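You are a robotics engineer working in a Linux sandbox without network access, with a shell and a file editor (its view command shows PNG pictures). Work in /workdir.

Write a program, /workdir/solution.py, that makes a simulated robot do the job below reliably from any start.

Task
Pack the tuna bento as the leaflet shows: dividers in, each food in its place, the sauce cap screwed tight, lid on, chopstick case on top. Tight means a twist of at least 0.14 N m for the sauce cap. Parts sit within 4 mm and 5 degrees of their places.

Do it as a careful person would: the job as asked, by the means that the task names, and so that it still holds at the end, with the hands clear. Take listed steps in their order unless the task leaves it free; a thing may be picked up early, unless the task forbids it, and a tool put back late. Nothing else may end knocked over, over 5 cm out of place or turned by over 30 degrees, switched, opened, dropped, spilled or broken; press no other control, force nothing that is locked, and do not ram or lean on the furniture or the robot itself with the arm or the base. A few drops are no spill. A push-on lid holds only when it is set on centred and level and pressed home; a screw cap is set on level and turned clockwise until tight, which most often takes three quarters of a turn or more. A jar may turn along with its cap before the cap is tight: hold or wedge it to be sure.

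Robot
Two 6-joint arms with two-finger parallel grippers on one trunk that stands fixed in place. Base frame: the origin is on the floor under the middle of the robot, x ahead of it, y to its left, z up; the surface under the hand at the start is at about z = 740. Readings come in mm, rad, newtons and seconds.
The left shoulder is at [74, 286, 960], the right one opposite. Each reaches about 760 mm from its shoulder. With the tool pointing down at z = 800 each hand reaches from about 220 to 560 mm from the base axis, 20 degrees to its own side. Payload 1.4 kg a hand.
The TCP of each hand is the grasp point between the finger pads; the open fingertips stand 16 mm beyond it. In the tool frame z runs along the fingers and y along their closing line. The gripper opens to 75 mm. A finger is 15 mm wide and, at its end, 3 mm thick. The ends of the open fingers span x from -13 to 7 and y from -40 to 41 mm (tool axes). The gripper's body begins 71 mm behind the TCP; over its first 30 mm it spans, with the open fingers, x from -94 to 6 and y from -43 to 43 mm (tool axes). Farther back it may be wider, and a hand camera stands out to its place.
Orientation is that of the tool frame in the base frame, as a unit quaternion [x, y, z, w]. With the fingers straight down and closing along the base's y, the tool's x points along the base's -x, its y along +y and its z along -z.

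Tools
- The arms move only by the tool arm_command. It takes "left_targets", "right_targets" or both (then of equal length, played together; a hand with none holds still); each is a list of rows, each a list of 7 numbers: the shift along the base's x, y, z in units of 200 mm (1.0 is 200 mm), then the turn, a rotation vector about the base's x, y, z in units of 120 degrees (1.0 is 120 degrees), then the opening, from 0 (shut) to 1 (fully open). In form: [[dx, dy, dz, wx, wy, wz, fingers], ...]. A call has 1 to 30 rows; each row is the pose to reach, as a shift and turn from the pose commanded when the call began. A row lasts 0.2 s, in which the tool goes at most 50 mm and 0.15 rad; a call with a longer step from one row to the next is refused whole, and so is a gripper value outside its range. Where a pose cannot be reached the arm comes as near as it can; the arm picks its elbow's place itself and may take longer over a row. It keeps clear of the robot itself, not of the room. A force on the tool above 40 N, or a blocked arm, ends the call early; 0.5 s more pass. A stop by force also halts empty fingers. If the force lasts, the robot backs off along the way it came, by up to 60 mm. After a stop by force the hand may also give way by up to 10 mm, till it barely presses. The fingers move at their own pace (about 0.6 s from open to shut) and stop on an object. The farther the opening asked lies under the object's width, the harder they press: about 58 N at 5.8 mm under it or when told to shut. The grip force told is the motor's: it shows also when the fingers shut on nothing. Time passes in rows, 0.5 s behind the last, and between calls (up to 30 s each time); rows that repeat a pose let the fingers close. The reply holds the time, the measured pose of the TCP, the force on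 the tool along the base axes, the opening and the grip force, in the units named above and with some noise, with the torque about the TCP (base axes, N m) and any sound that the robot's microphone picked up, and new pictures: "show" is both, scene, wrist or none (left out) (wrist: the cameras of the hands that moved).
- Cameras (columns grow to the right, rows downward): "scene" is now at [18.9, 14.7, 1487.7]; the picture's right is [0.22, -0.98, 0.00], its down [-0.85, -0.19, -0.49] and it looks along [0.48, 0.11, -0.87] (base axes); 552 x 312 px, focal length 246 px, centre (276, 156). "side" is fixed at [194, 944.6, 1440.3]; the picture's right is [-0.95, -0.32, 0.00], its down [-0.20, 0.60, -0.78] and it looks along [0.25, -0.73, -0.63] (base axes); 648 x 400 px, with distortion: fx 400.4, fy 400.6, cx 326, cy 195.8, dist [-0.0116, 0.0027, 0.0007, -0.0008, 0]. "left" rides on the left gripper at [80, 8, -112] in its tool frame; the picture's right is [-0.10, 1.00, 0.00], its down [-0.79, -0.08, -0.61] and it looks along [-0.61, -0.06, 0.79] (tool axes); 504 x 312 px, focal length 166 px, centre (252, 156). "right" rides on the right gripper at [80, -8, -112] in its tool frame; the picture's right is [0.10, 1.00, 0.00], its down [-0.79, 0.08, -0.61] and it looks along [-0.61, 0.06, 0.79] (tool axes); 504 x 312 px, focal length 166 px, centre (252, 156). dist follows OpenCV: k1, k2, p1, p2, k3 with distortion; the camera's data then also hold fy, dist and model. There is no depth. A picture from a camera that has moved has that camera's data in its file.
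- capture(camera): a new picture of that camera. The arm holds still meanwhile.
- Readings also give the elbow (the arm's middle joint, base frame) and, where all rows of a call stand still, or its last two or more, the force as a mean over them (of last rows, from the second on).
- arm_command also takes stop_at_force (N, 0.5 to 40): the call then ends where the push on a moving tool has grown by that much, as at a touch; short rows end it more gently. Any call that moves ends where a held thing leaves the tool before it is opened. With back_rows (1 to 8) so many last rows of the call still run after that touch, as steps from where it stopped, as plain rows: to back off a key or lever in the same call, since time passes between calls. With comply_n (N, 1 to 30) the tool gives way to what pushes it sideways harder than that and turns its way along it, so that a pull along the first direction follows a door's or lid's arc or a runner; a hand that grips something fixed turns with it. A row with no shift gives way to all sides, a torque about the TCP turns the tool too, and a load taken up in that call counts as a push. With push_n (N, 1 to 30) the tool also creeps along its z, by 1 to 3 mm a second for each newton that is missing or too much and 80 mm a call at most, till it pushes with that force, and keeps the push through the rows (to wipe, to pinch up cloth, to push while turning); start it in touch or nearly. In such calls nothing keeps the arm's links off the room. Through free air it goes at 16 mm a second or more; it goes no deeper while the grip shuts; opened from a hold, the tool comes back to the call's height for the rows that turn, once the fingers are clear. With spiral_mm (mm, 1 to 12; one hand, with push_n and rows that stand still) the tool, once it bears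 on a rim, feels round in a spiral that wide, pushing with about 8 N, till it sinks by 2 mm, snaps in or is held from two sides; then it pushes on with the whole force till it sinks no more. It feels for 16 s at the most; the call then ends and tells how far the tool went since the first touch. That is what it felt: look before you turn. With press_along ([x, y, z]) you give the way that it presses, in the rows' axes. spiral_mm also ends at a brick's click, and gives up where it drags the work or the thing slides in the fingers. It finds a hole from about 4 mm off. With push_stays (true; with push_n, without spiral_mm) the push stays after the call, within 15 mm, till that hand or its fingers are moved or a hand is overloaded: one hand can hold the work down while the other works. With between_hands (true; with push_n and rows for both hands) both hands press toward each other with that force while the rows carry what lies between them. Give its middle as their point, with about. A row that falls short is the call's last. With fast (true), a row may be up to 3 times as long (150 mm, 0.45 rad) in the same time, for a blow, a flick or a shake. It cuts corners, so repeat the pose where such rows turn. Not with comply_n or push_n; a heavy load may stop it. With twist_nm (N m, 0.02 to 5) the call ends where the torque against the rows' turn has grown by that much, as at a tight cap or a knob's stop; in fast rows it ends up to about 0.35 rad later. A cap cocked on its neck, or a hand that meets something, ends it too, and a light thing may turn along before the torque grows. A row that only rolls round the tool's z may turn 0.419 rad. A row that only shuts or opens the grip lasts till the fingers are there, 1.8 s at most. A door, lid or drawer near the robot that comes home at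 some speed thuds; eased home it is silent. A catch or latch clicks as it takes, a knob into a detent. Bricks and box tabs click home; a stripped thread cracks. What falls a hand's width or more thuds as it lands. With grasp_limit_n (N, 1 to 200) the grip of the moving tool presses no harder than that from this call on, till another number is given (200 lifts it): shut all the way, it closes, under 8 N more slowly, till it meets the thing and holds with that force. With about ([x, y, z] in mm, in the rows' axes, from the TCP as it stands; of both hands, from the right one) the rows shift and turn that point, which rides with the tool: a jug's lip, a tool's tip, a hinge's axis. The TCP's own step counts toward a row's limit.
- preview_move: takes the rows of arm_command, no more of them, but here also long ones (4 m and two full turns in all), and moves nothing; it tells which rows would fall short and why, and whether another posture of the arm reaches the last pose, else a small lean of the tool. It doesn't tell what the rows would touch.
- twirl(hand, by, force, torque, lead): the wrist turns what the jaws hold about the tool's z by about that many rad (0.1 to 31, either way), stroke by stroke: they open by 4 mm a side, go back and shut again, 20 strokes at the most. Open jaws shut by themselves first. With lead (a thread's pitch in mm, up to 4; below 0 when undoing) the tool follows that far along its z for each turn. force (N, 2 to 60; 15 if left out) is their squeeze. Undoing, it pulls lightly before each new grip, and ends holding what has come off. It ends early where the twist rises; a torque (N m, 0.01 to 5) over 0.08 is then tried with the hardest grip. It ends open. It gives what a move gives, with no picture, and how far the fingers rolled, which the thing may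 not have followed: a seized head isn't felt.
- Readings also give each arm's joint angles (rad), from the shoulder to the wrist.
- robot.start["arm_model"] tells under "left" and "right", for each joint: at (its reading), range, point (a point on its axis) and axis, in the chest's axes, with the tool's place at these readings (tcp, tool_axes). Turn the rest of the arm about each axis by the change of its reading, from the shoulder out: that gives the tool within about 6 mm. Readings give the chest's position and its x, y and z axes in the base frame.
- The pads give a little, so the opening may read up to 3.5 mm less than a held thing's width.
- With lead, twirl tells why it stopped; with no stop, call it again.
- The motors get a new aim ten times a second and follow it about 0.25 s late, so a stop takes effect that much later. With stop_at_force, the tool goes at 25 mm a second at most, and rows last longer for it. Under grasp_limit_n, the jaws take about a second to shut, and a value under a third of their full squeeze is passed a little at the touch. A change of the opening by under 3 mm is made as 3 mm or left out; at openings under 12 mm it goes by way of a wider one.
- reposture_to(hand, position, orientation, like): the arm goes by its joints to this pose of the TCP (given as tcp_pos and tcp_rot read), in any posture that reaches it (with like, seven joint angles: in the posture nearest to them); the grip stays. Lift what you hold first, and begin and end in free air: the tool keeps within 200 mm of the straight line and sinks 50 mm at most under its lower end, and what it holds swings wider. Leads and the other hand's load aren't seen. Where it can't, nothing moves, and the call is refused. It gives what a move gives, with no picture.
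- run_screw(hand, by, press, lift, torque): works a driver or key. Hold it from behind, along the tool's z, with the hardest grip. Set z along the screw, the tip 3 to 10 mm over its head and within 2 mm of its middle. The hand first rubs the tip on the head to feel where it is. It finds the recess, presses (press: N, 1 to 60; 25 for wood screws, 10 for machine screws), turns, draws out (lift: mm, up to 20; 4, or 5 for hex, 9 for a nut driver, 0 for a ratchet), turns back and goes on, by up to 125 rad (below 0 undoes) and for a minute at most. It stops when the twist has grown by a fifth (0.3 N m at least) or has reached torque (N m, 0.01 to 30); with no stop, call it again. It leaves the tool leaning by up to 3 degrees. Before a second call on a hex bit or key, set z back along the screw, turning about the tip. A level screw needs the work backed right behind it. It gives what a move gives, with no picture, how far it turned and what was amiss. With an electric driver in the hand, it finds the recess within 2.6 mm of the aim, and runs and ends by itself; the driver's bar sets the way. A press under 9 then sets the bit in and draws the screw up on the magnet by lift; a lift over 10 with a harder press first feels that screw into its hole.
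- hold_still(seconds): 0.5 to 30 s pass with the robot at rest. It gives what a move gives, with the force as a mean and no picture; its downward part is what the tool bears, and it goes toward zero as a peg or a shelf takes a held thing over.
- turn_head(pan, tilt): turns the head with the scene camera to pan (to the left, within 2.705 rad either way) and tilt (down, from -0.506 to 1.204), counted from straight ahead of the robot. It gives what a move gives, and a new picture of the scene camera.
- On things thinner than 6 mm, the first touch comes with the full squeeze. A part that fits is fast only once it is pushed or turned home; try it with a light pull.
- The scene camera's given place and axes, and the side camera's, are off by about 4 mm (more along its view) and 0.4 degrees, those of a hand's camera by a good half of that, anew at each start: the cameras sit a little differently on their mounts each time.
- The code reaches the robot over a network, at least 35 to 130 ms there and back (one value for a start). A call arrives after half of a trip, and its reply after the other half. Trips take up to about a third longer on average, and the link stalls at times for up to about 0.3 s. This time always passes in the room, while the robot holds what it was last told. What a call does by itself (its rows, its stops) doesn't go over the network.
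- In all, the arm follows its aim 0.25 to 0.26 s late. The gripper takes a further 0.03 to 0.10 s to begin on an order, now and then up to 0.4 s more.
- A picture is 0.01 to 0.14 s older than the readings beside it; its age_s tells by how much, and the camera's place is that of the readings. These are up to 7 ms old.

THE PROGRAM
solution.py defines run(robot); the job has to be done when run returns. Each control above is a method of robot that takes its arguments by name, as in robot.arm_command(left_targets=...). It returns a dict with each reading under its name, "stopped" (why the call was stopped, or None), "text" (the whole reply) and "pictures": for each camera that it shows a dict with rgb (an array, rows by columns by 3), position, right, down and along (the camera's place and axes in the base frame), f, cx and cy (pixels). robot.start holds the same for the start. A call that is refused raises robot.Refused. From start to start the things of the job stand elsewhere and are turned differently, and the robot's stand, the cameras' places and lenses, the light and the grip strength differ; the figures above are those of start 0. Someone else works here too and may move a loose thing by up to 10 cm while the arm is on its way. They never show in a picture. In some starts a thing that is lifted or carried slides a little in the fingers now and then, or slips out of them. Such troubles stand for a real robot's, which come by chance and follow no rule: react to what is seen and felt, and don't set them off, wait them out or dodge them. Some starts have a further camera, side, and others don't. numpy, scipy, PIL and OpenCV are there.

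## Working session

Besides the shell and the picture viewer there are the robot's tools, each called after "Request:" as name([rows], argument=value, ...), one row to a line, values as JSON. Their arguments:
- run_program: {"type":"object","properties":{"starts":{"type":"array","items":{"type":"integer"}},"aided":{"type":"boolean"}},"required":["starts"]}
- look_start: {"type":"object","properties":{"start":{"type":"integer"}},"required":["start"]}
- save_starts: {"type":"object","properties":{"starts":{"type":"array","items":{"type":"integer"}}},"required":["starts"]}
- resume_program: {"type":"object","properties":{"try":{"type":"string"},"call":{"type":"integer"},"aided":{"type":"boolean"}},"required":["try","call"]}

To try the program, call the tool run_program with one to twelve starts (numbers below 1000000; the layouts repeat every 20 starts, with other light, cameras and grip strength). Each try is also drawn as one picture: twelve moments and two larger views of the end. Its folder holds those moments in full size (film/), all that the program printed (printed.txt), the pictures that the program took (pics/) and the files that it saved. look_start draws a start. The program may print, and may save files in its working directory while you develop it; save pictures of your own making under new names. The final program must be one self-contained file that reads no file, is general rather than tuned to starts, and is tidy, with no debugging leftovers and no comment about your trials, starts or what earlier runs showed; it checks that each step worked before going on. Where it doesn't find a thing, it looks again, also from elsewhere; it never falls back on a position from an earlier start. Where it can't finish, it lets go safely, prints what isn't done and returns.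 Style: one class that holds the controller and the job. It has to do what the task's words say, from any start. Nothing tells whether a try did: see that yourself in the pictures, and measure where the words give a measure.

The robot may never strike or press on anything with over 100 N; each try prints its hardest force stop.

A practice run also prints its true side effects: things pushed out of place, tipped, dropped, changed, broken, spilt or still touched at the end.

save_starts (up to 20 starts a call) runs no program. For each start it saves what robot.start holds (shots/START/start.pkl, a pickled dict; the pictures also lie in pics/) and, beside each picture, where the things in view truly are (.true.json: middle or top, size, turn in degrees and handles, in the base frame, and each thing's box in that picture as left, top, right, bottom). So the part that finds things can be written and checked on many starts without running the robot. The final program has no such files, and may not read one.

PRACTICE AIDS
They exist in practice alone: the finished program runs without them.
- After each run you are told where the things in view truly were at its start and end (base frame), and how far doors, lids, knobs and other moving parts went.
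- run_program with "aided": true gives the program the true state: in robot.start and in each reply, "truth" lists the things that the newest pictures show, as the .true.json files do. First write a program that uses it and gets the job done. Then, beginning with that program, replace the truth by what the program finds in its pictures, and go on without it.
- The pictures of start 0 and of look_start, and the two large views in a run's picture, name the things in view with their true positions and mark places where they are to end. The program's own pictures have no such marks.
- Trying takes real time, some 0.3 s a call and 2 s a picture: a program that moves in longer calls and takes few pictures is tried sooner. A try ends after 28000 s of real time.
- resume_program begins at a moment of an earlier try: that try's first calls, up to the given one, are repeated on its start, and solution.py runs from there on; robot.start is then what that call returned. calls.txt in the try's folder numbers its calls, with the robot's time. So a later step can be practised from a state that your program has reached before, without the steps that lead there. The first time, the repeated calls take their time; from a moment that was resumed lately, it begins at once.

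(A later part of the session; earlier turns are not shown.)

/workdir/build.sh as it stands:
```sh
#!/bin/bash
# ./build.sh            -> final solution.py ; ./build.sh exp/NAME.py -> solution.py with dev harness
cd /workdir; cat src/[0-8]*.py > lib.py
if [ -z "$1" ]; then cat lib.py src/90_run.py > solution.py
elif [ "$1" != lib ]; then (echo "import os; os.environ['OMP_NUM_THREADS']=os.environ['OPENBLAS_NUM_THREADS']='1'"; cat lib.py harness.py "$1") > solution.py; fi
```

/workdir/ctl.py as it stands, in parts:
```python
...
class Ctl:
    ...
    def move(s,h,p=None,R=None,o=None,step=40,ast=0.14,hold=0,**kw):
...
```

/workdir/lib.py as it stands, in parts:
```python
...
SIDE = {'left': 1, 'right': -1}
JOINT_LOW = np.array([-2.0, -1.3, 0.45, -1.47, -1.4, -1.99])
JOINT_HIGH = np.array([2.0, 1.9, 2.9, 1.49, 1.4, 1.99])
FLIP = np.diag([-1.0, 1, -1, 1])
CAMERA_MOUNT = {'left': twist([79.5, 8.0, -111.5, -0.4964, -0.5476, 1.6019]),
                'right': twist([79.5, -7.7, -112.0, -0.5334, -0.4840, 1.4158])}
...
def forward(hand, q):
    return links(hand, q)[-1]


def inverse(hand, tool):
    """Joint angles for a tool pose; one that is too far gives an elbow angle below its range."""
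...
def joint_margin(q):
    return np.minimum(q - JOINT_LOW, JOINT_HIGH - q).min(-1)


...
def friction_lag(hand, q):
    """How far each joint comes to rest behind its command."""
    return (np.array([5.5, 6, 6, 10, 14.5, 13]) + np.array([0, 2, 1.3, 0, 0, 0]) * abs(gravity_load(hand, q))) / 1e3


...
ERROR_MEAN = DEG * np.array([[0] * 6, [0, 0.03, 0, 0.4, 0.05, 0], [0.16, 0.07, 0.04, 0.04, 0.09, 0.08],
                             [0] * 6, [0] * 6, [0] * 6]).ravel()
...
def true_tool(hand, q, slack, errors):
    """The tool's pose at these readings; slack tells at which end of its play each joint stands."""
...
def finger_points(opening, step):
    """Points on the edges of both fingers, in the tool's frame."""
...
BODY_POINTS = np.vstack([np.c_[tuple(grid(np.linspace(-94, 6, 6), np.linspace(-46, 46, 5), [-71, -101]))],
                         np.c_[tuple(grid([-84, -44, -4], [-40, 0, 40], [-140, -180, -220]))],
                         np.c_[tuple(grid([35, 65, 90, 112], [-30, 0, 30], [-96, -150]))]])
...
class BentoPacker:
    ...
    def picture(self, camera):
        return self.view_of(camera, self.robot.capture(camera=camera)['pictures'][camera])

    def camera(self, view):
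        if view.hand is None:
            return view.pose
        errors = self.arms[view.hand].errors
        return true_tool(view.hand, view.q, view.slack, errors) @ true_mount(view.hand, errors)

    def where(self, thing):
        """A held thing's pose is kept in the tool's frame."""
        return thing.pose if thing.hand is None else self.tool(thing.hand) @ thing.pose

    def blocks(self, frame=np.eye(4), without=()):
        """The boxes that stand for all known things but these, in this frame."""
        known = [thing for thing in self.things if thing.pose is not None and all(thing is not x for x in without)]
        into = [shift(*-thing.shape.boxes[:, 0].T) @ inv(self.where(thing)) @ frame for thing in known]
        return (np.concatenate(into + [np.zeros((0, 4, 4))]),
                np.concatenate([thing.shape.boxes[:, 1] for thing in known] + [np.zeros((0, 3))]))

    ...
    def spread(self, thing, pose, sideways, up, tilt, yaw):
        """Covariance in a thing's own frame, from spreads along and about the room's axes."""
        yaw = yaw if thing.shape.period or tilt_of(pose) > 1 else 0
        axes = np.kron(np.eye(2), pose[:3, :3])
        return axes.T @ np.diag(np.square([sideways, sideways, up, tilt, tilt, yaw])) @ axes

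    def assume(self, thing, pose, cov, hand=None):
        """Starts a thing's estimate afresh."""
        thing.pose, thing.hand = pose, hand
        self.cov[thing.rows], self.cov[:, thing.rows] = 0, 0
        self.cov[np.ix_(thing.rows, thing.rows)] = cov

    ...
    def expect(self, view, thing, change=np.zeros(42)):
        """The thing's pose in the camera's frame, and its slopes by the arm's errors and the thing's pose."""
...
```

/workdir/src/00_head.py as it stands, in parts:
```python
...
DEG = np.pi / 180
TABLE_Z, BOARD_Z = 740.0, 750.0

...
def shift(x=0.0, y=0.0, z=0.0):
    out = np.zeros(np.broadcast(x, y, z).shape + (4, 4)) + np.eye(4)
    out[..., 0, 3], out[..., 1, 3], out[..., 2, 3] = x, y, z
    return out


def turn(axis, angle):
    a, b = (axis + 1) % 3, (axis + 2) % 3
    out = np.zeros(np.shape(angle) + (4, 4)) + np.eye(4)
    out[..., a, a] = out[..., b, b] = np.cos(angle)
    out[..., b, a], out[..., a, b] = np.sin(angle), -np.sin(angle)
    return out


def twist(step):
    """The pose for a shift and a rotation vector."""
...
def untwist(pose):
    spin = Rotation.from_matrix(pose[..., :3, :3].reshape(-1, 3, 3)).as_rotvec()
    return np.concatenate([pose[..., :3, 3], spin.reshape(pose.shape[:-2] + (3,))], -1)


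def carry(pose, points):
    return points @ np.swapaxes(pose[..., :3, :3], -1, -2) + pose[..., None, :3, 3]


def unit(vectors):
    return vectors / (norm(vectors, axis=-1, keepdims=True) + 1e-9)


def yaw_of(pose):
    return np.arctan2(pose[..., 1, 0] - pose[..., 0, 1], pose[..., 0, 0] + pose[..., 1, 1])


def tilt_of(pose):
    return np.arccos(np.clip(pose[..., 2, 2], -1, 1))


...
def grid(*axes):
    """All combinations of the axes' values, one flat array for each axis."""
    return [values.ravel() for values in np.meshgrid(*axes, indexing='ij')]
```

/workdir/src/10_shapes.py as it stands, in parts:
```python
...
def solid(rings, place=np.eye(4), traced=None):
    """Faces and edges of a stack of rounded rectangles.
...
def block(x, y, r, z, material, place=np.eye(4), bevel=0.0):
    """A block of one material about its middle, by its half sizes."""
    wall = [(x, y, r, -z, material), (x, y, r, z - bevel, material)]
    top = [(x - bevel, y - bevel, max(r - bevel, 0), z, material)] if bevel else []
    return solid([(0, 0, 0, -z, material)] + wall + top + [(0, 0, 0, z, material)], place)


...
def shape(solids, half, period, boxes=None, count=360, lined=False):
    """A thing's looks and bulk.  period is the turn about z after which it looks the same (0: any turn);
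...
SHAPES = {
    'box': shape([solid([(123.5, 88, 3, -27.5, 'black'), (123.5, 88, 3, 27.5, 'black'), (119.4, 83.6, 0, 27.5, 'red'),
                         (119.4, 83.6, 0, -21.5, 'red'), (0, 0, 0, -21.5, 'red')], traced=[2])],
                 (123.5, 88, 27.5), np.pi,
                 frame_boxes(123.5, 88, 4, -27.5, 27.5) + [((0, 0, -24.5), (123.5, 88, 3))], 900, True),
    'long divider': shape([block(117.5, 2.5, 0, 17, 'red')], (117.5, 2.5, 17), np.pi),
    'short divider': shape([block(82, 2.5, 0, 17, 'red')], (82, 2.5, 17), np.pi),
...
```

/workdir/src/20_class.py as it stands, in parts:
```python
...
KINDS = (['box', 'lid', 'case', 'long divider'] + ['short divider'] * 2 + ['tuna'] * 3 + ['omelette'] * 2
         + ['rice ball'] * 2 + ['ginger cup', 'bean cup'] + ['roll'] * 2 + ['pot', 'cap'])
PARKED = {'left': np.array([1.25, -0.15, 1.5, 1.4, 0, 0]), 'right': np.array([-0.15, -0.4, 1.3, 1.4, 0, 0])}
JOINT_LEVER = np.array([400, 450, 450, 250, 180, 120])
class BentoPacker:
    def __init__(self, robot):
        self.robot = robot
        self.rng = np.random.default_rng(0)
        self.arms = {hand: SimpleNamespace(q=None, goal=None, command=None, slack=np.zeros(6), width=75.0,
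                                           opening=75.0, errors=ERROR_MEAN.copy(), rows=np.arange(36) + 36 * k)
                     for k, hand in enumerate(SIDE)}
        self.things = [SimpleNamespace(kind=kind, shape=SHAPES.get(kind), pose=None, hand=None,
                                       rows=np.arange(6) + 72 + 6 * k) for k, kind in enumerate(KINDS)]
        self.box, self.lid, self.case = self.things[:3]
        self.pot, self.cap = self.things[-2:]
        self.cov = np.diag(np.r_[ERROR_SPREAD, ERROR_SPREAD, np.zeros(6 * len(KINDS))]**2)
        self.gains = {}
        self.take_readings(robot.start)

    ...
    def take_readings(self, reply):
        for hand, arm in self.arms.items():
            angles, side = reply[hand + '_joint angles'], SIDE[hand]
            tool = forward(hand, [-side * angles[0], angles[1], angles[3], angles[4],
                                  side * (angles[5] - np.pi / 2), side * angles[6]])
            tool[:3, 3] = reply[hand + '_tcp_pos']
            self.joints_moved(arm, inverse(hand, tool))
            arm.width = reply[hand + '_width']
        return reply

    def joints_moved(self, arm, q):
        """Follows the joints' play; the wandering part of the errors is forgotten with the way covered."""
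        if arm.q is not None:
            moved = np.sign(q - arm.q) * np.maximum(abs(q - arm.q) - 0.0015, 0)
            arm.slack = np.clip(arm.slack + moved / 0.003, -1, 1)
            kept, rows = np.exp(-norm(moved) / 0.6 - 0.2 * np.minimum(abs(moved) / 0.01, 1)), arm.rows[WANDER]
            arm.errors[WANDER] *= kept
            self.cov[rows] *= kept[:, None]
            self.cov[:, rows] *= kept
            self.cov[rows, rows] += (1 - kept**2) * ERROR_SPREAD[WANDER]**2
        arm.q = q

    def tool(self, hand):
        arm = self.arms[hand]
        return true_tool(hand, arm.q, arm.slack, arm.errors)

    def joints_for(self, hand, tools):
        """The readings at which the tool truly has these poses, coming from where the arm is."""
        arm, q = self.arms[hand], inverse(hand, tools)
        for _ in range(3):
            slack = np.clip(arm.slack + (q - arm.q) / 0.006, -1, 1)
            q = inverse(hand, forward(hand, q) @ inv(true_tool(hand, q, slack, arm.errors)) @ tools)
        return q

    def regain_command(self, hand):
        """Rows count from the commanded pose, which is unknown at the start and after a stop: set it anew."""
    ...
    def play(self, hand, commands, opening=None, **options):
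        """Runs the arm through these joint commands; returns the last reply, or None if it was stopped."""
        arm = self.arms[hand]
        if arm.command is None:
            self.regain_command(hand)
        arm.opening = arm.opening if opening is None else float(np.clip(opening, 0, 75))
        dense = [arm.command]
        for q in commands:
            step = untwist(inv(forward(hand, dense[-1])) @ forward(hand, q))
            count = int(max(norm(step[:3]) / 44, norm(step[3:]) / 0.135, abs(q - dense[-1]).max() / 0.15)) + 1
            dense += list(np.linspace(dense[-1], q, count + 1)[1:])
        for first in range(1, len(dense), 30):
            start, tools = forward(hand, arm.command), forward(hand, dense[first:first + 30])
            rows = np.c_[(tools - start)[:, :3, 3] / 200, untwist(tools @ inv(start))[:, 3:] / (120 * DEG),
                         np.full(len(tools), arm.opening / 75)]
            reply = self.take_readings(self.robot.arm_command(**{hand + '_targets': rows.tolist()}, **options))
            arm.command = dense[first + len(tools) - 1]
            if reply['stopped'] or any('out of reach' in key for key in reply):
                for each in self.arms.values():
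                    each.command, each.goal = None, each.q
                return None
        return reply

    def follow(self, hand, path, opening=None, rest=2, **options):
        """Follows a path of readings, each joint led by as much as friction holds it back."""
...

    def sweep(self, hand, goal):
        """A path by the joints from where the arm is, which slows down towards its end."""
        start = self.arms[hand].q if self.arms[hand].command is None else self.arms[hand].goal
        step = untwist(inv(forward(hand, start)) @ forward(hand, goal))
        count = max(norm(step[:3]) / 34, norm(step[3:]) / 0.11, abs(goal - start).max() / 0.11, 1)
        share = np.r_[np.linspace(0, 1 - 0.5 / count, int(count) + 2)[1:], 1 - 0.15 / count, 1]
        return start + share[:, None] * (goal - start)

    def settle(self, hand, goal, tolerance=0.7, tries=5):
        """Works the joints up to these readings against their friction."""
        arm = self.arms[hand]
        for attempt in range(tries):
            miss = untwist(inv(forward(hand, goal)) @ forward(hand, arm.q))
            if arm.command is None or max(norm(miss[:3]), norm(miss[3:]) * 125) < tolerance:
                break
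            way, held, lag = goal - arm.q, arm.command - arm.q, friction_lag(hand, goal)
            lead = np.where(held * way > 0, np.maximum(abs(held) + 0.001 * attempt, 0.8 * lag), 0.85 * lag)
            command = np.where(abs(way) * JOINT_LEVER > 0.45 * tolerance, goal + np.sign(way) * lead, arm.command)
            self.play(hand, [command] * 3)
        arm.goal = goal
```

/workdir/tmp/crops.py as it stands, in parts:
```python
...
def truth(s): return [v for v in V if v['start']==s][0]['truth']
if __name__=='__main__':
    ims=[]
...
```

View /workdir/tmp/panel7.png

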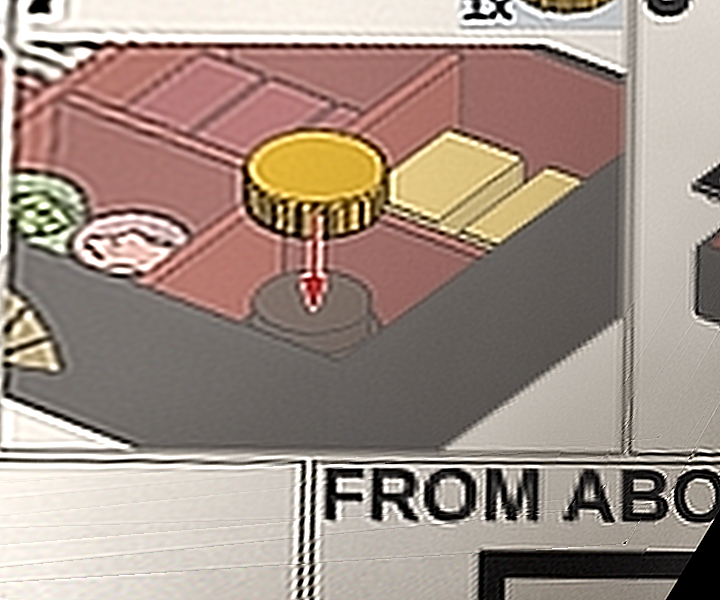

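```bash
cd /workdir; python - <<'E'
import re
p='src/10_shapes.py'; s=open(p).read()
s=s.replace("""    'long divider':""","""    'lid': shape([solid([(118.6, 83.1, 0, -11, 'black'), (118.6, 83.1, 0, -5, 'black'), (123.5, 88, 0, -5, 'black'),
                         (123.5, 88, 0, -1, 'black'), (113.7, 78.2, 0, -1, 'black')], traced=[2, 3])]
                 + [block(44.5, 1.8, 0, 6, 'black', shift(0, y, 5)) for y in (-14.7, 14.7)], (123.5, 88, 11), np.pi,
                 [((0, 0, -6), (123.5, 88, 5))] + [((0, y, 5), (44.5, 1.8, 6)) for y in (-14.7, 14.7)], 900),
    'long divider':""")
open(p,'w').write(s)
E
cat > src/16_room.py <<'E'
# ---------------------------------------------------------------- distances

def distances(points, solids):
    """Distance of each point from the nearest solid (pose, half sizes, corner radius), up to 60 mm."""
    flat = points.reshape(-1, 3).astype(np.float32)
    least, low, high = np.full(len(flat), 60.0), flat.min(0, initial=1e4), flat.max(0, initial=-1e4)
    for pose, half, corner in solids:
        middle, extent = pose[:3, 3], abs(pose[:3, :3]) @ half + 60
        if (middle - extent < high).all() and (middle + extent > low).all():
            near = np.flatnonzero(abs(flat[:, 2] - middle[2]) < extent[2])
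            near = near[(abs(flat[near, :2] - middle[:2]) < extent[:2]).all(1)]
            x, y, z = (abs((flat[near] - middle) @ pose[:3, :3]) - half + [corner, corner, 0]).T
            side = np.hypot(x.clip(0), y.clip(0)) + np.minimum(np.maximum(x, y), 0) - corner
            gap = np.hypot(side.clip(0), z.clip(0)) + np.minimum(np.maximum(side, z), 0)
            least[near] = np.minimum(least[near], gap)
    return least.reshape(points.shape[:-1])


def hand_points(opening, step=5):
    """Balls (x, y, z, radius) that stand for the hand, in the tool's frame."""
    fingers = finger_points(opening, step).reshape(-1, 3)
    return np.r_[np.c_[fingers, np.zeros(len(fingers))], np.c_[BODY_POINTS, np.full(len(BODY_POINTS), 8)]]


def corner_points(shape, step=12):
    """Points along the edges of the shape's bulk."""
    x, y, z = shape.half
    if not shape.period:
        angle, height = grid(np.arange(16) * np.pi / 8, [-z, z])
        return np.c_[x * np.cos(angle), x * np.sin(angle), height]
    points = np.c_[tuple(grid(*(np.linspace(-1, 1, int(2 * half / step) + 2) for half in shape.half)))]
    return points[(abs(points) == 1).sum(1) >= 2] * shape.half


def straight(start, goal, step, slow=True):
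    """Poses along a straight way, at most step mm apart, closer together towards the end."""
    way = untwist(inv(start) @ goal)
    count = max(norm(way[:3]) / step, norm(way[3:]) * 250 / step, 1)
    share = np.linspace(0, 1, int(count) + 2)[1:]
    return start @ twist((share * (1.6 - 0.6 * share) if slow else share)[:, None] * way)


E
cat > src/30_plan.py <<'E'
    # ------------------------------------------------------------ keeping clear

    def solids(self, without=(), floor=True):
        solids = list(self.fixtures) + (self.floors if floor else [])
        for thing in self.things:
            if thing.pose is not None and thing.hand is None and all(thing is not x for x in without):
                corner = 0 if thing.shape.period else thing.shape.half[0]
                solids += [(thing.pose @ shift(*middle), half, corner) for middle, half in thing.shape.boxes]
        return solids

    def clearance(self, tools, balls, without=(), floor=True):
        return (distances(carry(tools, balls[:, :3]), self.solids(without, floor)) - balls[:, 3]).min(-1)

    def held(self, hand):
        return next((thing for thing in self.things if thing.hand == hand), None)

    def bulk(self, hand, opening):
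        """Balls for the hand with what it holds."""
        thing, balls = self.held(hand), hand_points(opening, 8)
        if thing is not None:
            load = carry(thing.pose, corner_points(thing.shape))
            balls = np.r_[balls, np.c_[load, np.zeros(len(load))]]
        return balls

    def awkwardness(self, hand, tools):
        """How near these poses are to the ends of the arm's reach; infinite beyond them."""
        errors = self.arms[hand].errors
        q = inverse(hand, tools)
        q = q - errors[:6] - errors[6:12] * [0, 10, 5, 1, 0, 0]
        margin = joint_margin(q)
        return np.where(margin > 0.07, (0.3 - margin).clip(0) * 4 + (0.85 - q[..., 2]).clip(0) * 2, np.inf)

    def route(self, hand, goal, balls, margin):
        """Joint angles to pass on the way to these, so that the hand keeps clear; None if there are none."""
        arm = self.arms[hand]
        ends = np.array([arm.goal, goal])
        tools = true_tool(hand, ends, 0, arm.errors)
        room = np.minimum(self.clearance(tools, balls), margin)
        inward = unit([60, 300 * SIDE[hand]] - tools[:, :2, 3])
        ways = [ends]
        for rise, pull in sorted(zip(*grid([0, 20, 45, 75, 110, 160, 220], [0, 40, 100, 170])), key=sum):
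            raised = shift(*(pull * inward).T, tools[:, 2, 3].max() + rise - tools[:, 2, 3]) @ tools
            above = np.clip(self.joints_for(hand, raised), JOINT_LOW + 0.05, JOINT_HIGH - 0.05)
            ways.append(np.r_[ends[:1], above, ends[1:]])
        for way in ways:
            path = np.vstack([np.linspace(a, b, int((abs(b - a) * JOINT_LEVER).sum() / 15) + 2)
                              for a, b in zip(way, way[1:])])
            gone = np.r_[0, np.cumsum(norm(np.diff(path, axis=0) * JOINT_LEVER, axis=1))]
            needed = np.minimum(np.minimum(room[0] + 0.15 * gone, room[1] + 0.15 * (gone[-1] - gone)), margin) - 2
            if (self.clearance(true_tool(hand, path, 0, arm.errors), balls) > needed).all():
                return way[1:]
        return None

    def travel(self, hand, goal, opening=None):
        """Takes the arm to these joint angles through free air."""
        arm = self.arms[hand]
        for _ in range(3):
            if arm.command is None:
                self.regain_command(hand)
            width = arm.width if self.held(hand) else max(arm.width, opening or 0)
            way = self.route(hand, goal, self.bulk(hand, width), arm.margin)
            if way is None:
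                return False
            pace = 0.6 if self.held(hand) else 1.0
            if self.follow(hand, self.sweep(hand, way, pace), opening):
                return True
        return False

    def slide(self, hand, tool, speed=60, rest=2, **options):
        """Moves the tool straight to this pose, at about so many mm a second."""
        arm = self.arms[hand]
        if arm.command is None:
            self.regain_command(hand)
        path = self.joints_for(hand, straight(true_tool(hand, arm.goal, arm.slack, arm.errors), tool, speed / 5))
        return self.follow(hand, np.clip(path, JOINT_LOW, JOINT_HIGH), rest=rest, **options)

    def park(self, hand):
        if abs(self.arms[hand].q - PARKED[hand]).max() > 0.1:
            self.travel(hand, PARKED[hand], 75)

    # ------------------------------------------------------------ choosing views

    def outlooks(self, hand, points, heights, count=4000):
        """Random clear postures, and the share of the points that each one's camera sees beside the fingers."""
        arm, draw = self.arms[hand], lambda low, high: self.rng.uniform(low, high, count)
        x, y = points[:, :2].mean(0)
        reach = heights[1] - BOARD_Z
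        tools = (shift(x + draw(-reach - 60, reach / 2), y + draw(-reach - 60, reach + 60), draw(*heights))
                 @ turn(2, draw(-np.pi, np.pi)) @ turn(0, draw(-0.4, 0.4)) @ turn(1, draw(-0.4, 0.4)) @ FLIP)
        tools = tools[np.isfinite(self.awkwardness(hand, tools))]
        seen = carry(inv(tools @ CAMERA_MOUNT[hand]), points)
        u, v = np.moveaxis(seen[..., :2] / seen[..., 2:].clip(1), -1, 0)
        share = ((abs(u) < 1.35) & (abs(v) < 0.8) & ((v < -0.22) | (abs(u) > 0.75 + v))).mean(1)
        best = np.argsort(-share, kind='stable')[:150]
        best = best[self.clearance(tools[best], self.bulk(hand, 75)) > arm.margin]
        return tools[best], share[best]

    def calibrate(self, hand, count=7):
        """Learns the arm's errors from views of the box's rim in postures that differ much."""
        arm, visited = self.arms[hand], [self.arms[hand].q]
        for _ in range(2 * count):
            rim = carry(self.box.pose, corner_points(self.box.shape, 60))
            tools, share = self.outlooks(hand, rim[rim[:, 2] > self.box.pose[2, 3]], (850, 1000), 12000)
            q = self.joints_for(hand, tools[share >= min(0.75, share.max(initial=0))])
            novelty = norm((q[:, None] - np.array(visited)) * [2, 1.5, 1.5, 2, 2, 0.6], axis=2).min(1)
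            goal = q[np.argmax(novelty - 0.2 * abs(q - arm.q).max(1))]
            if self.travel(hand, goal, 75) and self.observe(self.picture(hand), self.box):
                visited.append(goal)
                arm.margin = max(15, 55 - 10 * (len(visited) - 1))
            if len(visited) > count:
                return True
        return False

E
python - <<'E'
p='/workdir/src/20_class.py'; s=open(p).read()
a=s.index("    def sweep("); b=s.index("    def settle(")
s=s[:a]+'''    def sweep(self, hand, way, pace):
        """A path by the joints through these angles, which slows down towards each of them."""
        path = [self.arms[hand].goal]
        for goal in way:
            start = path[-1]
            step = untwist(inv(forward(hand, start)) @ forward(hand, goal))
            count = max(norm(step[:3]) / 34, norm(step[3:]) / 0.11, abs(goal - start).max() / 0.11) / pace
            if count > 0.05:
                share = np.r_[np.linspace(0, 1 - 0.4 / max(count, 1), int(count) + 2)[1:], 1]
                path += list(start + share[:, None] * (goal - start))
        return path[1:] + path[-1:]

'''+s[b:]
s=s.replace("opening=75.0, errors=ERROR_MEAN.copy(), rows=np.arange(36) + 36 * k)","opening=75.0, margin=55, errors=ERROR_MEAN.copy(),\n                                           rows=np.arange(36) + 36 * k)")
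s=s.replace("shape=SHAPES.get(kind)","shape=SHAPES[kind]")
s=s.replace("        self.gains = {}\n","        self.gains, self.fixtures, self.floors = {}, [], []\n")
s=s.replace("        arm.q = q\n\n    def tool","        arm.q = q\n        if arm.command is None:\n            arm.goal = q\n\n    def tool")
open(p,'w').write(s)
E
cat > src/35_hands.py <<'E'
    # ------------------------------------------------------------ taking and setting down

    def set_room(self, rack):
        """The board, the table, the leaflet and the wall, by the pose of the long divider's place in the rack."""
        self.board = rack @ shift(57, 4.5, -22)
        self.floors = [(self.board, BOARD_HALF, 0), (shift(0, 0, TABLE_Z - 50), np.array([2e3, 2e3, 50]), 0)]
        self.fixtures = [(rack @ shift(x, y, -12), np.array([8.0, 7, 5]), 0)
                         for x, span in ((0, 70), (-38, 49), (-76, 49)) for y in (-span, span)]
        self.fixtures += [(rack @ shift(270, 0, -27) @ turn(1, 28 * DEG) @ shift(15, 0, 150), np.array([15.0, 260, 155]), 0),
                          (rack @ shift(0, -800, 0), np.array([900.0, 100, 900]), 0),
                          (shift(0, 0, 700), np.array([165.0, 480, 195]), 0)]

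    def aim(self, hand, target, watch, tolerance=0.8, looks=3):
        """Brings the tool to target(), looking anew at the watched things after each move."""
        for _ in range(looks):
            self.settle(hand, self.joints_for(hand, target()), tolerance)
            view = self.picture(hand)
            if not all([self.observe(view, thing) for thing in watch]):
                return False
            miss = untwist(inv(target()) @ self.tool(hand))
            if max(norm(miss[:3]), norm(miss[3:]) * 125) < 1.5 * tolerance:
                break
        return True

    def fingers(self, hand, opening, force=200):
        arm = self.arms[hand]
        if arm.command is None:
            self.regain_command(hand)
        self.play(hand, [arm.command] * 3, opening, grasp_limit_n=force)
        return arm.width

    def grasp(self, hand, thing, grip):
        """Closes on the thing; its pose is from now on kept in the tool's frame."""
        width = self.fingers(hand, 0, grip.force)
        if not grip.width - 4.5 < width < grip.width + 3:
            return False
        slip = untwist(inv(self.tool(hand)) @ thing.pose @ grip.pose) * [1, 0, 1, 0, 1, 0]
        pose = twist(slip) @ inv(grip.pose)
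        turned = np.kron(np.eye(2), pose[:3, :3])
        lever = np.eye(6)
        lever[:3, 3:] = np.cross(pose[:3, 3], np.eye(3))
        cov = lever @ np.diag(np.square([1.2, 0.5, 1.2] + list(grip.wobble))) @ lever.T
        self.assume(thing, pose, turned.T @ cov @ turned, hand)
        return True

    def release(self, hand, opening):
        thing = self.held(hand)
        pose = self.where(thing)
        self.assume(thing, pose, self.spread(thing, pose, 2, 2, 0.03, 0.04))
        self.fingers(hand, opening)

E
sed -i 's/^TABLE_Z, BOARD_Z = 740.0, 750.0/TABLE_Z, BOARD_Z = 740.0, 750.0\nBOARD_HALF = np.array([162.0, 435.5, 5])/' src/00_head.py
cat > harness.py <<'E'

# ======== dev harness
import pickle, time, traceback
np.set_printoptions(precision=1, suppress=True, linewidth=170)
NAME={'bento box':'box','seared tuna slice':'tuna','omelette slice':'omelette','cucumber roll':'roll','bento lid':'lid'}
U=np.array([1,1,1,1/DEG,1/DEG,1/DEG])
def tpose(t): return shift(*t['centre'])@turn(2,t['yaw']*DEG)
class Tap:
    def __init__(s,robot): s._r=robot; s.start=robot.start; s.Refused=robot.Refused; s.n=0; s.t=robot.start.get('t',0); s.last=dict(robot.start); s.f=open('calls.pkl','wb'); s.packer=None
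    def __getattr__(s,name):
        def call(**kw):
            s.n+=1
            try: r=getattr(s._r,name)(**kw)
            except s.Refused as e: print(f'[{s.n}] REFUSED',name,str(e)[:200]); raise
            s.last.update({k:v for k,v in r.items() if k!='pictures'}); s.t=r.get('t',s.t); s.pics=r.get('pictures')
            odd={k:v for k,v in r.items() if 'out of reach' in k or 'sound' in k or 'hear' in k or (k=='stopped' and v)}
            if odd: print(f'[{s.n}] t={s.t}',name,str(odd)[:230])
            pickle.dump((s.n,name,kw,{k:v for k,v in r.items() if k not in('pictures','truth')}),s.f); s.f.flush()
            return r
        return call
class Dev(BentoPacker):
    def __init__(s,robot):
        s.obs=open('obs.pkl','wb'); s.quiet=False; s.t0=time.time(); super().__init__(Tap(robot))
    def say(s,*a): print(f'[{s.robot.n}] t={s.robot.t:.0f}',*a)
    def truth(s,kind): return [t for t in s.robot.last.get('truth',[]) if NAME.get(t['name'],t['name'])==kind]
    def of(s,kind): return [t for t in s.things if t.kind==kind]
    def from_truth(s):
        for kind in set(KINDS):
            for th,t in zip(s.of(kind),sorted(s.truth(kind),key=lambda t:-t['centre'][0])):
                P=tpose(t); flat=t['tilt']==0; s.assume(th,P,s.spread(th,P,4,.6 if flat else 3,.005 if flat else .03 if t['tilt']<5 else .3,.03))
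        s.set_room(shift(*s.of('long divider')[0].pose[:3,3]))
    def view_of(s,camera,picture):
        v=super().view_of(camera,picture); v.n=s.robot.n; v.camera=camera; v.width=s.arms[camera].width if camera in s.arms else 0; v.gains=s.gains.get(camera); return v
    def observe(s,view,thing,*a,**k):
        rows=np.r_[s.arms[view.hand].rows,thing.rows]; M0,J=s.expect(view,thing); cov=J@s.cov[np.ix_(rows,rows)]@J.T; blocks=s.blocks(s.camera(view),[thing])
        ok=super().observe(view,thing,*a,**k); M1,_=s.expect(view,thing)
        pickle.dump(dict(n=view.n,hand=view.hand,width=view.width,gains=view.gains,kind=thing.kind,held=thing.hand,M0=M0,M1=M1,cov=cov,ok=ok,blocks=blocks,cam=s.camera(view)),s.obs); s.obs.flush()
        if not(s.quiet and ok): s.say(' see',thing.kind,'held' if thing.hand else '',untwist(inv(M0)@M1)*U if ok else 'FAILED')
        return ok
    def force(s,hand='left'): return np.array(s.robot.last.get(hand+'_mean force',s.robot.last[hand+'_ft_force']))
    def save(s,name):
        pickle.dump({k:v for k,v in vars(s).items() if k not in('robot','obs','t0')},open(name+'.state','wb')); s.say('state saved',name)
    def load(s,path):
        d=pickle.load(open(path,'rb')); vars(s).update(d)
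        for t in s.things: t.shape=SHAPES[t.kind]
E
cat > exp/e1.py <<'E'
def run(robot):
    s=Dev(robot); s.from_truth(); h='left'; s.park('right'); s.calibrate(h); s.say('cal',s.arms[h].errors[:6]/DEG)
    # the box: pinch a long wall, carry it somewhere, set it down
    box=s.box; best=None
    G=np.array([turn(2,a)@shift(0,-85.8,20)@turn(2,f)@turn(0,0)@FLIP@shift(2) for a in(0,np.pi) for f in(0,np.pi)]+[turn(2,a)@shift(121.5,25,20)@turn(2,f+np.pi/2)@FLIP@shift(2) for a in(0,np.pi) for f in(0,np.pi)])
    G=np.concatenate([G@turn(1,t) for t in(0,.3,-.3)]); c=s.awkwardness(h,box.pose@G)+np.repeat([0,1,1],8)+np.tile(np.repeat([0,.7],4),3)
    goals=np.array([shift(-10,dy,0)@shift(*box.pose[:2,3],777.5)@turn(2,yaw_of(box.pose)+a) for dy in(60,) for a in(.65,-.65)])
    c=c[:,None]+s.awkwardness(h,goals[None]@G[:,None]); i,j=np.unravel_index(c.argmin(),c.shape); s.say('grip',i,j,c.min())
    grip=SimpleNamespace(pose=G[i],width=4.2,force=200,wobble=(.03,.03,.01))
    s.travel(h,s.joints_for(h,box.pose@grip.pose@shift(z=-45)),30)
    s.aim(h,lambda:box.pose@grip.pose@shift(z=-45),[box]); s.slide(h,box.pose@grip.pose); s.aim(h,lambda:box.pose@grip.pose,[box])
    s.say('grasp',s.grasp(h,box,grip),s.arms[h].width,s.force()); 
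    if box.hand:
        s.observe(s.picture(h),box); z0=s.tool(h)[2,3]
        s.slide(h,shift(z=60)@s.tool(h)); s.say('lifted',s.tool(h)[2,3]-z0,s.force()); s.observe(s.picture(h),box); s.say('box tilt',tilt_of(s.where(box))/DEG)
        s.slide(h,shift(z=60)@goals[j]@inv(box.pose)); s.observe(s.picture(h),box)
        s.slide(h,goals[j]@inv(box.pose)); s.observe(s.picture(h),box); s.say('down',s.where(box)[:3,3],s.force())
        s.release(h,30)
    s.slide(h,shift(z=60)@s.tool(h)); s.observe(s.picture(h),box); s.say('box',box.pose[:3,3],yaw_of(box.pose)/DEG,s.truth('box'))
E
./build.sh exp/e1.py; python -c "import solution"
```

```text
(no output)
```

Request:
run_program(starts=[21,24,30], aided=true)

```text
start 21: the program crashed; ended at 1 s after 1 calls; force stops 0; side effects: none; picture: runs/013_start21/film.png
truly, at the start (base frame, mm): bento box middle [482.0, 255.0, 777.0], turned 80.0 degrees; long divider middle [343.0, 170.0, 767.0], turned -90.0 degrees; bento lid middle [364.0, 567.0, 761.0], turned -178.0 degrees; short divider middle [305.0, 170.0, 767.0], turned -90.0 degrees; short divider middle [267.0, 170.0, 767.0], turned -90.0 degrees; rice ball middle [608.0, -26.0, 754.0], turned 62.0 degrees; omelette slice middle [510.0, -155.0, 761.0], turned -90.0 degrees; cucumber roll middle [329.0, -116.0, 762.0], turned -41.0 degrees; rice ball middle [589.0, -168.0, 754.0], turned 172.0 degrees; omelette slice middle [396.0, -182.0, 761.0], turned -70.0 degrees; cucumber roll middle [460.0, -284.0, 757.0], turned 36.0 degrees; seared tuna slice middle [306.0, -287.0, 753.0], turned 54.0 degrees; seared tuna slice middle [430.0, -115.0, 758.0], turned -90.0 degrees; seared tuna slice middle [456.0, -175.0, 758.0], turned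 -3.0 degrees; bean cup middle [322.0, -199.0, 763.0], turned -81.0 degrees; ginger cup middle [280.0, -23.0, 763.0], turned -59.0 degrees
truly, at the end (base frame, mm): bento box middle [482.0, 255.0, 777.0], turned 80.0 degrees; long divider middle [343.0, 170.0, 767.0], turned -90.0 degrees; bento lid middle [364.0, 567.0, 761.0], turned -178.0 degrees; short divider middle [305.0, 170.0, 767.0], turned -90.0 degrees; short divider middle [267.0, 170.0, 767.0], turned -90.0 degrees; rice ball middle [608.0, -26.0, 754.0], turned 62.0 degrees; omelette slice middle [510.0, -155.0, 761.0], turned -90.0 degrees; cucumber roll middle [329.0, -116.0, 762.0], turned -41.0 degrees; rice ball middle [589.0, -168.0, 754.0], turned 172.0 degrees; omelette slice middle [396.0, -182.0, 761.0], turned -70.0 degrees; cucumber roll middle [460.0, -284.0, 757.0], turned 36.0 degrees; seared tuna slice middle [306.0, -287.0, 753.0], turned 54.0 degrees; seared tuna slice middle [430.0, -115.0, 758.0], turned -90.0 degrees; seared tuna slice middle [456.0, -175.0, 758.0], turned -3.0 degrees; bean cup middle [322.0, -199.0, 763.0], turned -81.0 degrees; ginger cup middle [280.0, -23.0, 763.0], turned -59.0 degrees
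Traceback (most recent call last):
  File "solution.py", line 997, in run
    s=Dev(robot); s.from_truth(); h='left'; s.park('right'); s.calibrate(h); s.say('cal',s.arms[h].errors[:6]/DEG)
                                                             ~~~~~~~~~~~^^^
  File "solution.py", line 892, in calibrate
    goal = q[np.argmax(novelty - 0.2 * abs(q - arm.q).max(1))]
             ~~~~~~~~~^^^^^^^^^^^^^^^^^^^^^^^^^^^^^^^^^^^^^^^
ValueError: attempt to get argmax of an empty sequence

start 24: the program crashed; ended at 1 s after 1 calls; force stops 0; side effects: none; picture: runs/013_start24/film.png
truly, at the start (base frame, mm): bento box middle [470.0, 20.0, 777.0], turned -90.0 degrees; long divider middle [343.0, 20.0, 767.0], turned -90.0 degrees; bento lid middle [344.0, 408.0, 761.0], turned 9.0 degrees; short divider middle [305.0, 20.0, 767.0], turned -90.0 degrees; short divider middle [267.0, 20.0, 767.0], turned -90.0 degrees; rice ball middle [601.0, -179.0, 754.0], turned 128.0 degrees; omelette slice middle [410.0, -382.0, 761.0], turned -42.0 degrees; cucumber roll middle [224.0, -105.0, 757.0], turned -155.0 degrees; rice ball middle [589.0, -266.0, 760.0], turned 82.0 degrees; omelette slice middle [541.0, -374.0, 761.0], turned 114.0 degrees; cucumber roll middle [271.0, -264.0, 762.0], turned 25.0 degrees; seared tuna slice middle [292.0, -363.0, 758.0], turned 40.0 degrees; seared tuna slice middle [430.0, -265.0, 758.0], turned -90.0 degrees; seared tuna slice middle [514.0, -289.0, 758.0], turned 47.0 degrees; bean cup middle [258.0, -167.0, 763.0], turned 153.0 degrees; ginger cup middle [340.0, -152.0, 763.0], turned 27.0 degrees
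truly, at the end (base frame, mm): bento box middle [470.0, 20.0, 777.0], turned -90.0 degrees; long divider middle [343.0, 20.0, 767.0], turned -90.0 degrees; bento lid middle [344.0, 408.0, 761.0], turned 9.0 degrees; short divider middle [305.0, 20.0, 767.0], turned -90.0 degrees; short divider middle [267.0, 20.0, 767.0], turned -90.0 degrees; rice ball middle [601.0, -179.0, 754.0], turned 128.0 degrees; omelette slice middle [410.0, -382.0, 761.0], turned -42.0 degrees; cucumber roll middle [224.0, -105.0, 757.0], turned -155.0 degrees; rice ball middle [589.0, -266.0, 760.0], turned 82.0 degrees; omelette slice middle [541.0, -374.0, 761.0], turned 114.0 degrees; cucumber roll middle [271.0, -264.0, 762.0], turned 25.0 degrees; seared tuna slice middle [292.0, -363.0, 758.0], turned 40.0 degrees; seared tuna slice middle [430.0, -265.0, 758.0], turned -90.0 degrees; seared tuna slice middle [514.0, -289.0, 758.0], turned 47.0 degrees; bean cup middle [258.0, -167.0, 763.0], turned 153.0 degrees; ginger cup middle [340.0, -152.0, 763.0], turned 27.0 degrees
Traceback (most recent call last):
  File "solution.py", line 997, in run
    s=Dev(robot); s.from_truth(); h='left'; s.park('right'); s.calibrate(h); s.say('cal',s.arms[h].errors[:6]/DEG)
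                                                             ~~~~~~~~~~~^^^
  File "solution.py", line 892, in calibrate
    goal = q[np.argmax(novelty - 0.2 * abs(q - arm.q).max(1))]
             ~~~~~~~~~^^^^^^^^^^^^^^^^^^^^^^^^^^^^^^^^^^^^^^^
ValueError: attempt to get argmax of an empty sequence

start 30: the program crashed; ended at 1 s after 1 calls; force stops 0; side effects: none; picture: runs/013_start30/film.png
truly, at the start (base frame, mm): bento box middle [625.0, 52.0, 777.0], turned -91.0 degrees; long divider middle [498.0, 53.0, 767.0], turned -91.0 degrees; bento lid middle [534.0, 442.0, 761.0], turned 82.0 degrees; short divider middle [460.0, 53.0, 767.0], turned -91.0 degrees; short divider middle [422.0, 54.0, 767.0], turned -91.0 degrees; rice ball middle [643.0, -121.0, 764.0], turned 156.0 degrees; omelette slice middle [560.0, -352.0, 761.0], turned 30.0 degrees; cucumber roll middle [383.0, -68.0, 758.0], turned -99.0 degrees; rice ball middle [738.0, -346.0, 754.0], turned 3.0 degrees; omelette slice middle [625.0, -345.0, 761.0], turned 129.0 degrees; cucumber roll middle [480.0, -173.0, 762.0], turned -135.0 degrees; seared tuna slice middle [579.0, -129.0, 758.0], turned -114.0 degrees; seared tuna slice middle [553.0, -285.0, 758.0], turned 39.0 degrees; seared tuna slice middle [653.0, -281.0, 758.0], turned 8.0 degrees; bean cup middle [443.0, -258.0, 763.0], turned -95.0 degrees; ginger cup middle [392.0, -255.0, 763.0], turned 175.0 degrees
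truly, at the end (base frame, mm): bento box middle [625.0, 52.0, 777.0], turned -91.0 degrees; long divider middle [498.0, 53.0, 767.0], turned -91.0 degrees; bento lid middle [534.0, 442.0, 761.0], turned 82.0 degrees; short divider middle [460.0, 53.0, 767.0], turned -91.0 degrees; short divider middle [422.0, 54.0, 767.0], turned -91.0 degrees; rice ball middle [643.0, -121.0, 764.0], turned 156.0 degrees; omelette slice middle [560.0, -352.0, 761.0], turned 30.0 degrees; cucumber roll middle [383.0, -68.0, 758.0], turned -99.0 degrees; rice ball middle [738.0, -346.0, 754.0], turned 3.0 degrees; omelette slice middle [625.0, -345.0, 761.0], turned 129.0 degrees; cucumber roll middle [480.0, -173.0, 762.0], turned -135.0 degrees; seared tuna slice middle [579.0, -129.0, 758.0], turned -114.0 degrees; seared tuna slice middle [553.0, -285.0, 758.0], turned 39.0 degrees; seared tuna slice middle [653.0, -281.0, 758.0], turned 8.0 degrees; bean cup middle [443.0, -258.0, 763.0], turned -95.0 degrees; ginger cup middle [392.0, -255.0, 763.0], turned 175.0 degrees
Traceback (most recent call last):
  File "solution.py", line 997, in run
    s=Dev(robot); s.from_truth(); h='left'; s.park('right'); s.calibrate(h); s.say('cal',s.arms[h].errors[:6]/DEG)
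                                                             ~~~~~~~~~~~^^^
  File "solution.py", line 892, in calibrate
    goal = q[np.argmax(novelty - 0.2 * abs(q - arm.q).max(1))]
             ~~~~~~~~~^^^^^^^^^^^^^^^^^^^^^^^^^^^^^^^^^^^^^^^
ValueError: attempt to get argmax of an empty sequence
```

```bash
cd /workdir; sed -i 's/margin=55/margin=45/' src/20_class.py; sed -i 's/max(15, 55 - 10 \* (len(visited) - 1))/max(15, 45 - 8 * (len(visited) - 1))/' src/30_plan.py
cat > mock.py <<'E'
"""kinematic mock: python mock.py START...  (runs solution.py with vision stubbed)"""
import os,sys,pickle,json,time; os.environ['OMP_NUM_THREADS']=os.environ['OPENBLAS_NUM_THREADS']='1'
sys.path.insert(0,'/workdir'); os.makedirs('/workdir/tmp/mock',exist_ok=True); os.chdir('/workdir/tmp/mock')
import solution as S; from solution import *
class Mock:
    class Refused(Exception): pass
    def __init__(s,n):
        s.start=pickle.load(open(f'/workdir/shots/{n}/start.pkl','rb')); s.t=0; s.n=n
        s.start['truth']=pickle.load(open('/workdir/tmp/truths.pkl','rb'))[n]
        p=S.BentoPacker(SimpleNamespace(start=s.start)); s.cmd={h:a.q.copy() for h,a in p.arms.items()}; s.q={h:q.copy() for h,q in s.cmd.items()}; s.w={h:75. for h in SIDE}; s.want=0
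    def reply(s):
        r=dict(t=s.t,stopped=None,pictures={})
        for h,q in s.q.items():
            k=SIDE[h]; r[h+'_joint angles']=[-k*q[0],q[1],0,q[2],q[3],k*q[4]+np.pi/2,k*q[5]]; r[h+'_tcp_pos']=forward(h,q)[:3,3]; r[h+'_width']=s.w[h]; r[h+'_ft_force']=[0,0,0]; r[h+'_torque']=[0,0,0]
        return r
    def reposture_to(s,hand,position,orientation):
        T=shift(*position); T[:3,:3]=Rotation.from_quat(orientation).as_matrix(); s.cmd[hand]=inverse(hand,T); s.t+=.8; return s.reply()
    def arm_command(s,**kw):
        for h in SIDE:
            rows=np.array(kw.get(h+'_targets',[]))
            if len(rows):
                T0=forward(h,s.cmd[h]); prev=T0; s.t+=.2*len(rows)+.6
                for r in rows:
                    T=twist(np.r_[0,0,0,r[3:6]*120*DEG])@T0; T[:3,3]=T0[:3,3]+r[:3]*200; d=untwist(inv(prev)@T); prev=T
                    assert norm(d[:3])<=50 and norm(d[3:])<=.15,d
                    q=s.cmd[h]=inverse(h,T); lag=friction_lag(h,q); s.q[h]=np.clip(s.q[h],q-lag,q+lag)
                    if joint_margin(q)<-.03: print('MOCK out of reach',h,q)
                s.w[h]=r[6]*75 or s.want
        return s.reply()
    def capture(s,camera): s.t+=.3; return dict(pictures={camera:None})
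    def turn_head(s,**k): return s.reply()
    def twirl(s,**k): return s.reply()
    def hold_still(s,**k): return s.reply()
S.MOCK=True
S.Dev.view_of=lambda s,c,p:SimpleNamespace(hand=c,q=s.arms[c].q,slack=s.arms[c].slack,n=0)
S.Dev.observe=lambda s,v,t,*a,**k:True
_g=S.Dev.grasp
def grasp(s,hand,thing,grip): s.robot._r.want=grip.width; return _g(s,hand,thing,grip)
S.Dev.grasp=grasp
if __name__=='__main__':
    for n in sys.argv[1:]:
        t0=time.time(); m=Mock(int(n)); S.run(m); print(f'== start {n}: sim {m.t:.0f} s, cpu {time.time()-t0:.0f} s')
E
python - <<'E'
import re,pickle,ast
T={}
for l in open('/workdir/tmp/summ.txt'):
    if l.startswith('=='): n=int(l.split()[2]); T[n]=[]
    else:
        m=re.match(r'\s+([a-z ]+) (\[.*?\]) (\[.*?\]) (\S+) (\S+) (\[.*?\])',l)
        if m: T[n].append(dict(name=m[1],centre=eval(m[2]),size=eval(m[3]),yaw=float(m[4]),tilt=float(m[5]),foot_top_z=eval(m[6])))
print({n:len(v) for n,v in T.items()}); pickle.dump(T,open('/workdir/tmp/truths.pkl','wb'))
E
cat >> harness.py <<'E'
MOCK=False
def run(robot):
    s=Dev(robot)
    try: experiment(s)
    except Exception: print(''.join(traceback.format_exc().splitlines(True)[-7:])[-900:])
    s.say('end; real',round(time.time()-s.t0),'cpu',round(time.process_time()))
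E
sed -i 's/^def run(robot):/def experiment(s):/; s/s=Dev(robot); //' exp/e1.py; ./build.sh exp/e1.py; python mock.py 1 4 10
```

```text
{0: 16, 1: 16, 2: 16, 3: 16, 4: 16, 5: 16, 6: 16, 7: 16, 8: 16, 9: 16, 10: 16, 11: 16, 12: 16, 13: 16, 14: 16, 15: 16, 16: 16, 17: 16, 18: 16, 19: 16}
[17] t=37 cal [0. 0. 0. 0. 0. 0.]
[17] t=37 grip 2 0 0.0
[22] t=47 grasp True 4.2 [0 0 0]
[24] t=50 lifted 60.01155602519043 [0 0 0]
[25] t=50 box tilt 0.006694983081041458
[29] t=56 down [471.9 315.  777.5] [0 0 0]
[32] t=59 box [471.9 315.  777.5] 117.24225606959799 [{'name': 'bento box', 'centre': [482.0, 255.0, 777.0], 'size': [247.0, 176.0, 55.0], 'yaw': 80.0, 'tilt': 0.0, 'foot_top_z': [750.0, 805.0]}]
[32] t=59 end; real 1 cpu 1
== start 1: sim 60 s, cpu 1 s
[17] t=33 cal [0. 0. 0. 0. 0. 0.]
[17] t=33 grip 0 0 0.0
[22] t=43 grasp True 4.2 [0 0 0]
[24] t=45 lifted 60.05521656193275 [0 0 0]
[25] t=45 box tilt 0.0036228743636049525
[29] t=52 down [460.1  80.1 777.6] [0 0 0]
[32] t=56 box [460.1  80.1 777.6] -52.757747035877884 [{'name': 'bento box', 'centre': [470.0, 20.0, 777.0], 'size': [247.0, 176.0, 55.0], 'yaw': -90.0, 'tilt': 0.0, 'foot_top_z': [750.0, 805.0]}]
[32] t=56 end; real 1 cpu 2
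== start 4: sim 56 s, cpu 1 s
[18] t=42 cal [0. 0. 0. 0. 0. 0.]
[18] t=42 grip 0 0 inf
MOCK out of reach left [-0.5  1.3  0.4  1.5  0.  -1.1]
MOCK out of reach left [-0.5  1.3  0.3  1.5 -0.  -1. ]
MOCK out of reach left [-0.5  1.4  0.3  1.6 -0.  -1. ]
MOCK out of reach left [-0.5  1.4  0.3  1.6 -0.  -1. ]
MOCK out of reach left [-0.5  1.4  0.3  1.6 -0.  -1. ]
MOCK out of reach left [-0.5  1.4  0.3  1.6 -0.  -1. ]
MOCK out of reach left [-0.5  1.4  0.3  1.5 -0.  -1. ]
MOCK out of reach left [-0.5  1.5  0.3  1.5 -0.  -1. ]
MOCK out of reach left [-0.5  1.4  0.3  1.5 -0.  -1. ]
MOCK out of reach left [-0.5  1.4  0.3  1.5 -0.  -1. ]
MOCK out of reach left [-0.5  1.4  0.3  1.5 -0.  -1. ]
MOCK out of reach left [-0.5  1.4  0.3  1.4 -0.  -1. ]
MOCK out of reach left [-0.5  1.4  0.3  1.4 -0.  -1. ]
MOCK out of reach left [-0.5  1.4  0.3  1.4 -0.  -1. ]
MOCK out of reach left [-0.5  1.4  0.3  1.4 -0.  -1. ]
MOCK out of reach left [-0.5  1.4  0.3  1.4 -0.  -1. ]
MOCK out of reach left [-0.5  1.4  0.3  1.4 -0.  -1. ]
MOCK out of reach left [-0.5  1.3  0.3  1.4 -0.  -1. ]
MOCK out of reach left [-0.5  1.3  0.3  1.4 -0.  -1. ]
MOCK out of reach left [-0.5  1.3  0.3  1.4 -0.  -1. ]
MOCK out of reach left [-0.5  0.2  3.  -0.1 -0.  -1. ]
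MOCK out of reach left [-0.5  0.3  3.1 -0.3 -0.  -1. ]
MOCK out of reach left [-0.5  0.8  3.3 -1.  -0.  -1. ]
MOCK out of reach left [-0.5 -3.3  3.3  3.1 -0.  -1. ]
MOCK out of reach left [-0.5 -3.3  3.3  3.1 -0.  -1. ]
MOCK out of reach left [-0.5 -3.3  3.3  3.1 -0.  -1. ]
MOCK out of reach left [ 2.6 -3.7  3.3  3.6  0.   2.1]
MOCK out of reach left [ 2.6  1.   3.3 -1.1  0.   2.1]
MOCK out of reach left [ 2.6  0.4  3.2 -0.4  0.   2.1]
MOCK out of reach left [ 2.6  0.2  3.1 -0.1  0.   2.1]
MOCK out of reach left [2.6 0.  3.  0.1 0.  2.1]
MOCK out of reach left [ 2.6 -0.1  2.9  0.4  0.   2.1]
MOCK out of reach left [ 2.6 -0.2  2.8  0.5  0.   2.1]
MOCK out of reach left [ 2.6 -0.2  2.7  0.7  0.   2.1]
MOCK out of reach left [ 2.6 -0.3  2.6  0.9  0.   2.1]
MOCK out of reach left [ 2.6 -0.4  2.5  1.1  0.   2.1]
MOCK out of reach left [ 2.6 -0.4  2.4  1.2  0.   2.1]
MOCK out of reach left [ 2.6 -0.5  2.3  1.4  0.   2.1]
MOCK out of reach left [ 2.6 -0.5  2.2  1.5  0.   2.1]
MOCK out of reach left [ 2.6 -0.6  2.   1.7  0.   2.1]
MOCK out of reach left [ 2.6 -0.6  1.9  1.9  0.   2.1]
MOCK out of reach left [ 2.6 -0.7  1.8  2.   0.   2.1]
MOCK out of reach left [ 2.6 -0.7  1.7  2.2  0.   2.1]
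MOCK out of reach left [-0.5 -0.7  1.6  2.2 -0.  -1. ]
MOCK out of reach left [-0.5 -0.5  1.5  2.1 -0.  -1. ]
MOCK out of reach left [-0.5 -0.4  1.4  2.1 -0.  -1. ]
MOCK out of reach left [-0.5 -0.2  1.3  2.  -0.  -1. ]
MOCK out of reach left [-0.5 -0.1  1.2  2.  -0.  -1. ]
MOCK out of reach left [-0.5  0.1  1.1  1.9 -0.  -1. ]
MOCK out of reach left [-0.5  0.2  1.   1.9 -0.  -1. ]
MOCK out of reach left [-0.5  0.4  0.9  1.8 -0.  -1. ]
  File "/workdir/solution.py", line 963, in call
    try: r=getattr(s._r,name)(**kw)
           ~~~~~~~~~~~~~~~~~~^^^^^^
  File "/workdir/mock.py", line 25, in arm_command
    assert norm(d[:3])<=50 and norm(d[3:])<=.15,d
           ^^^^^^^^^^^^^^^^^^^^^^^^^^^^^^^^^^^^
AssertionError: [-20.5  35.2  29.4   0.    0.   -0. ]

[34] t=66 end; real 1 cpu 3
== start 10: sim 73 s, cpu 1 s
```

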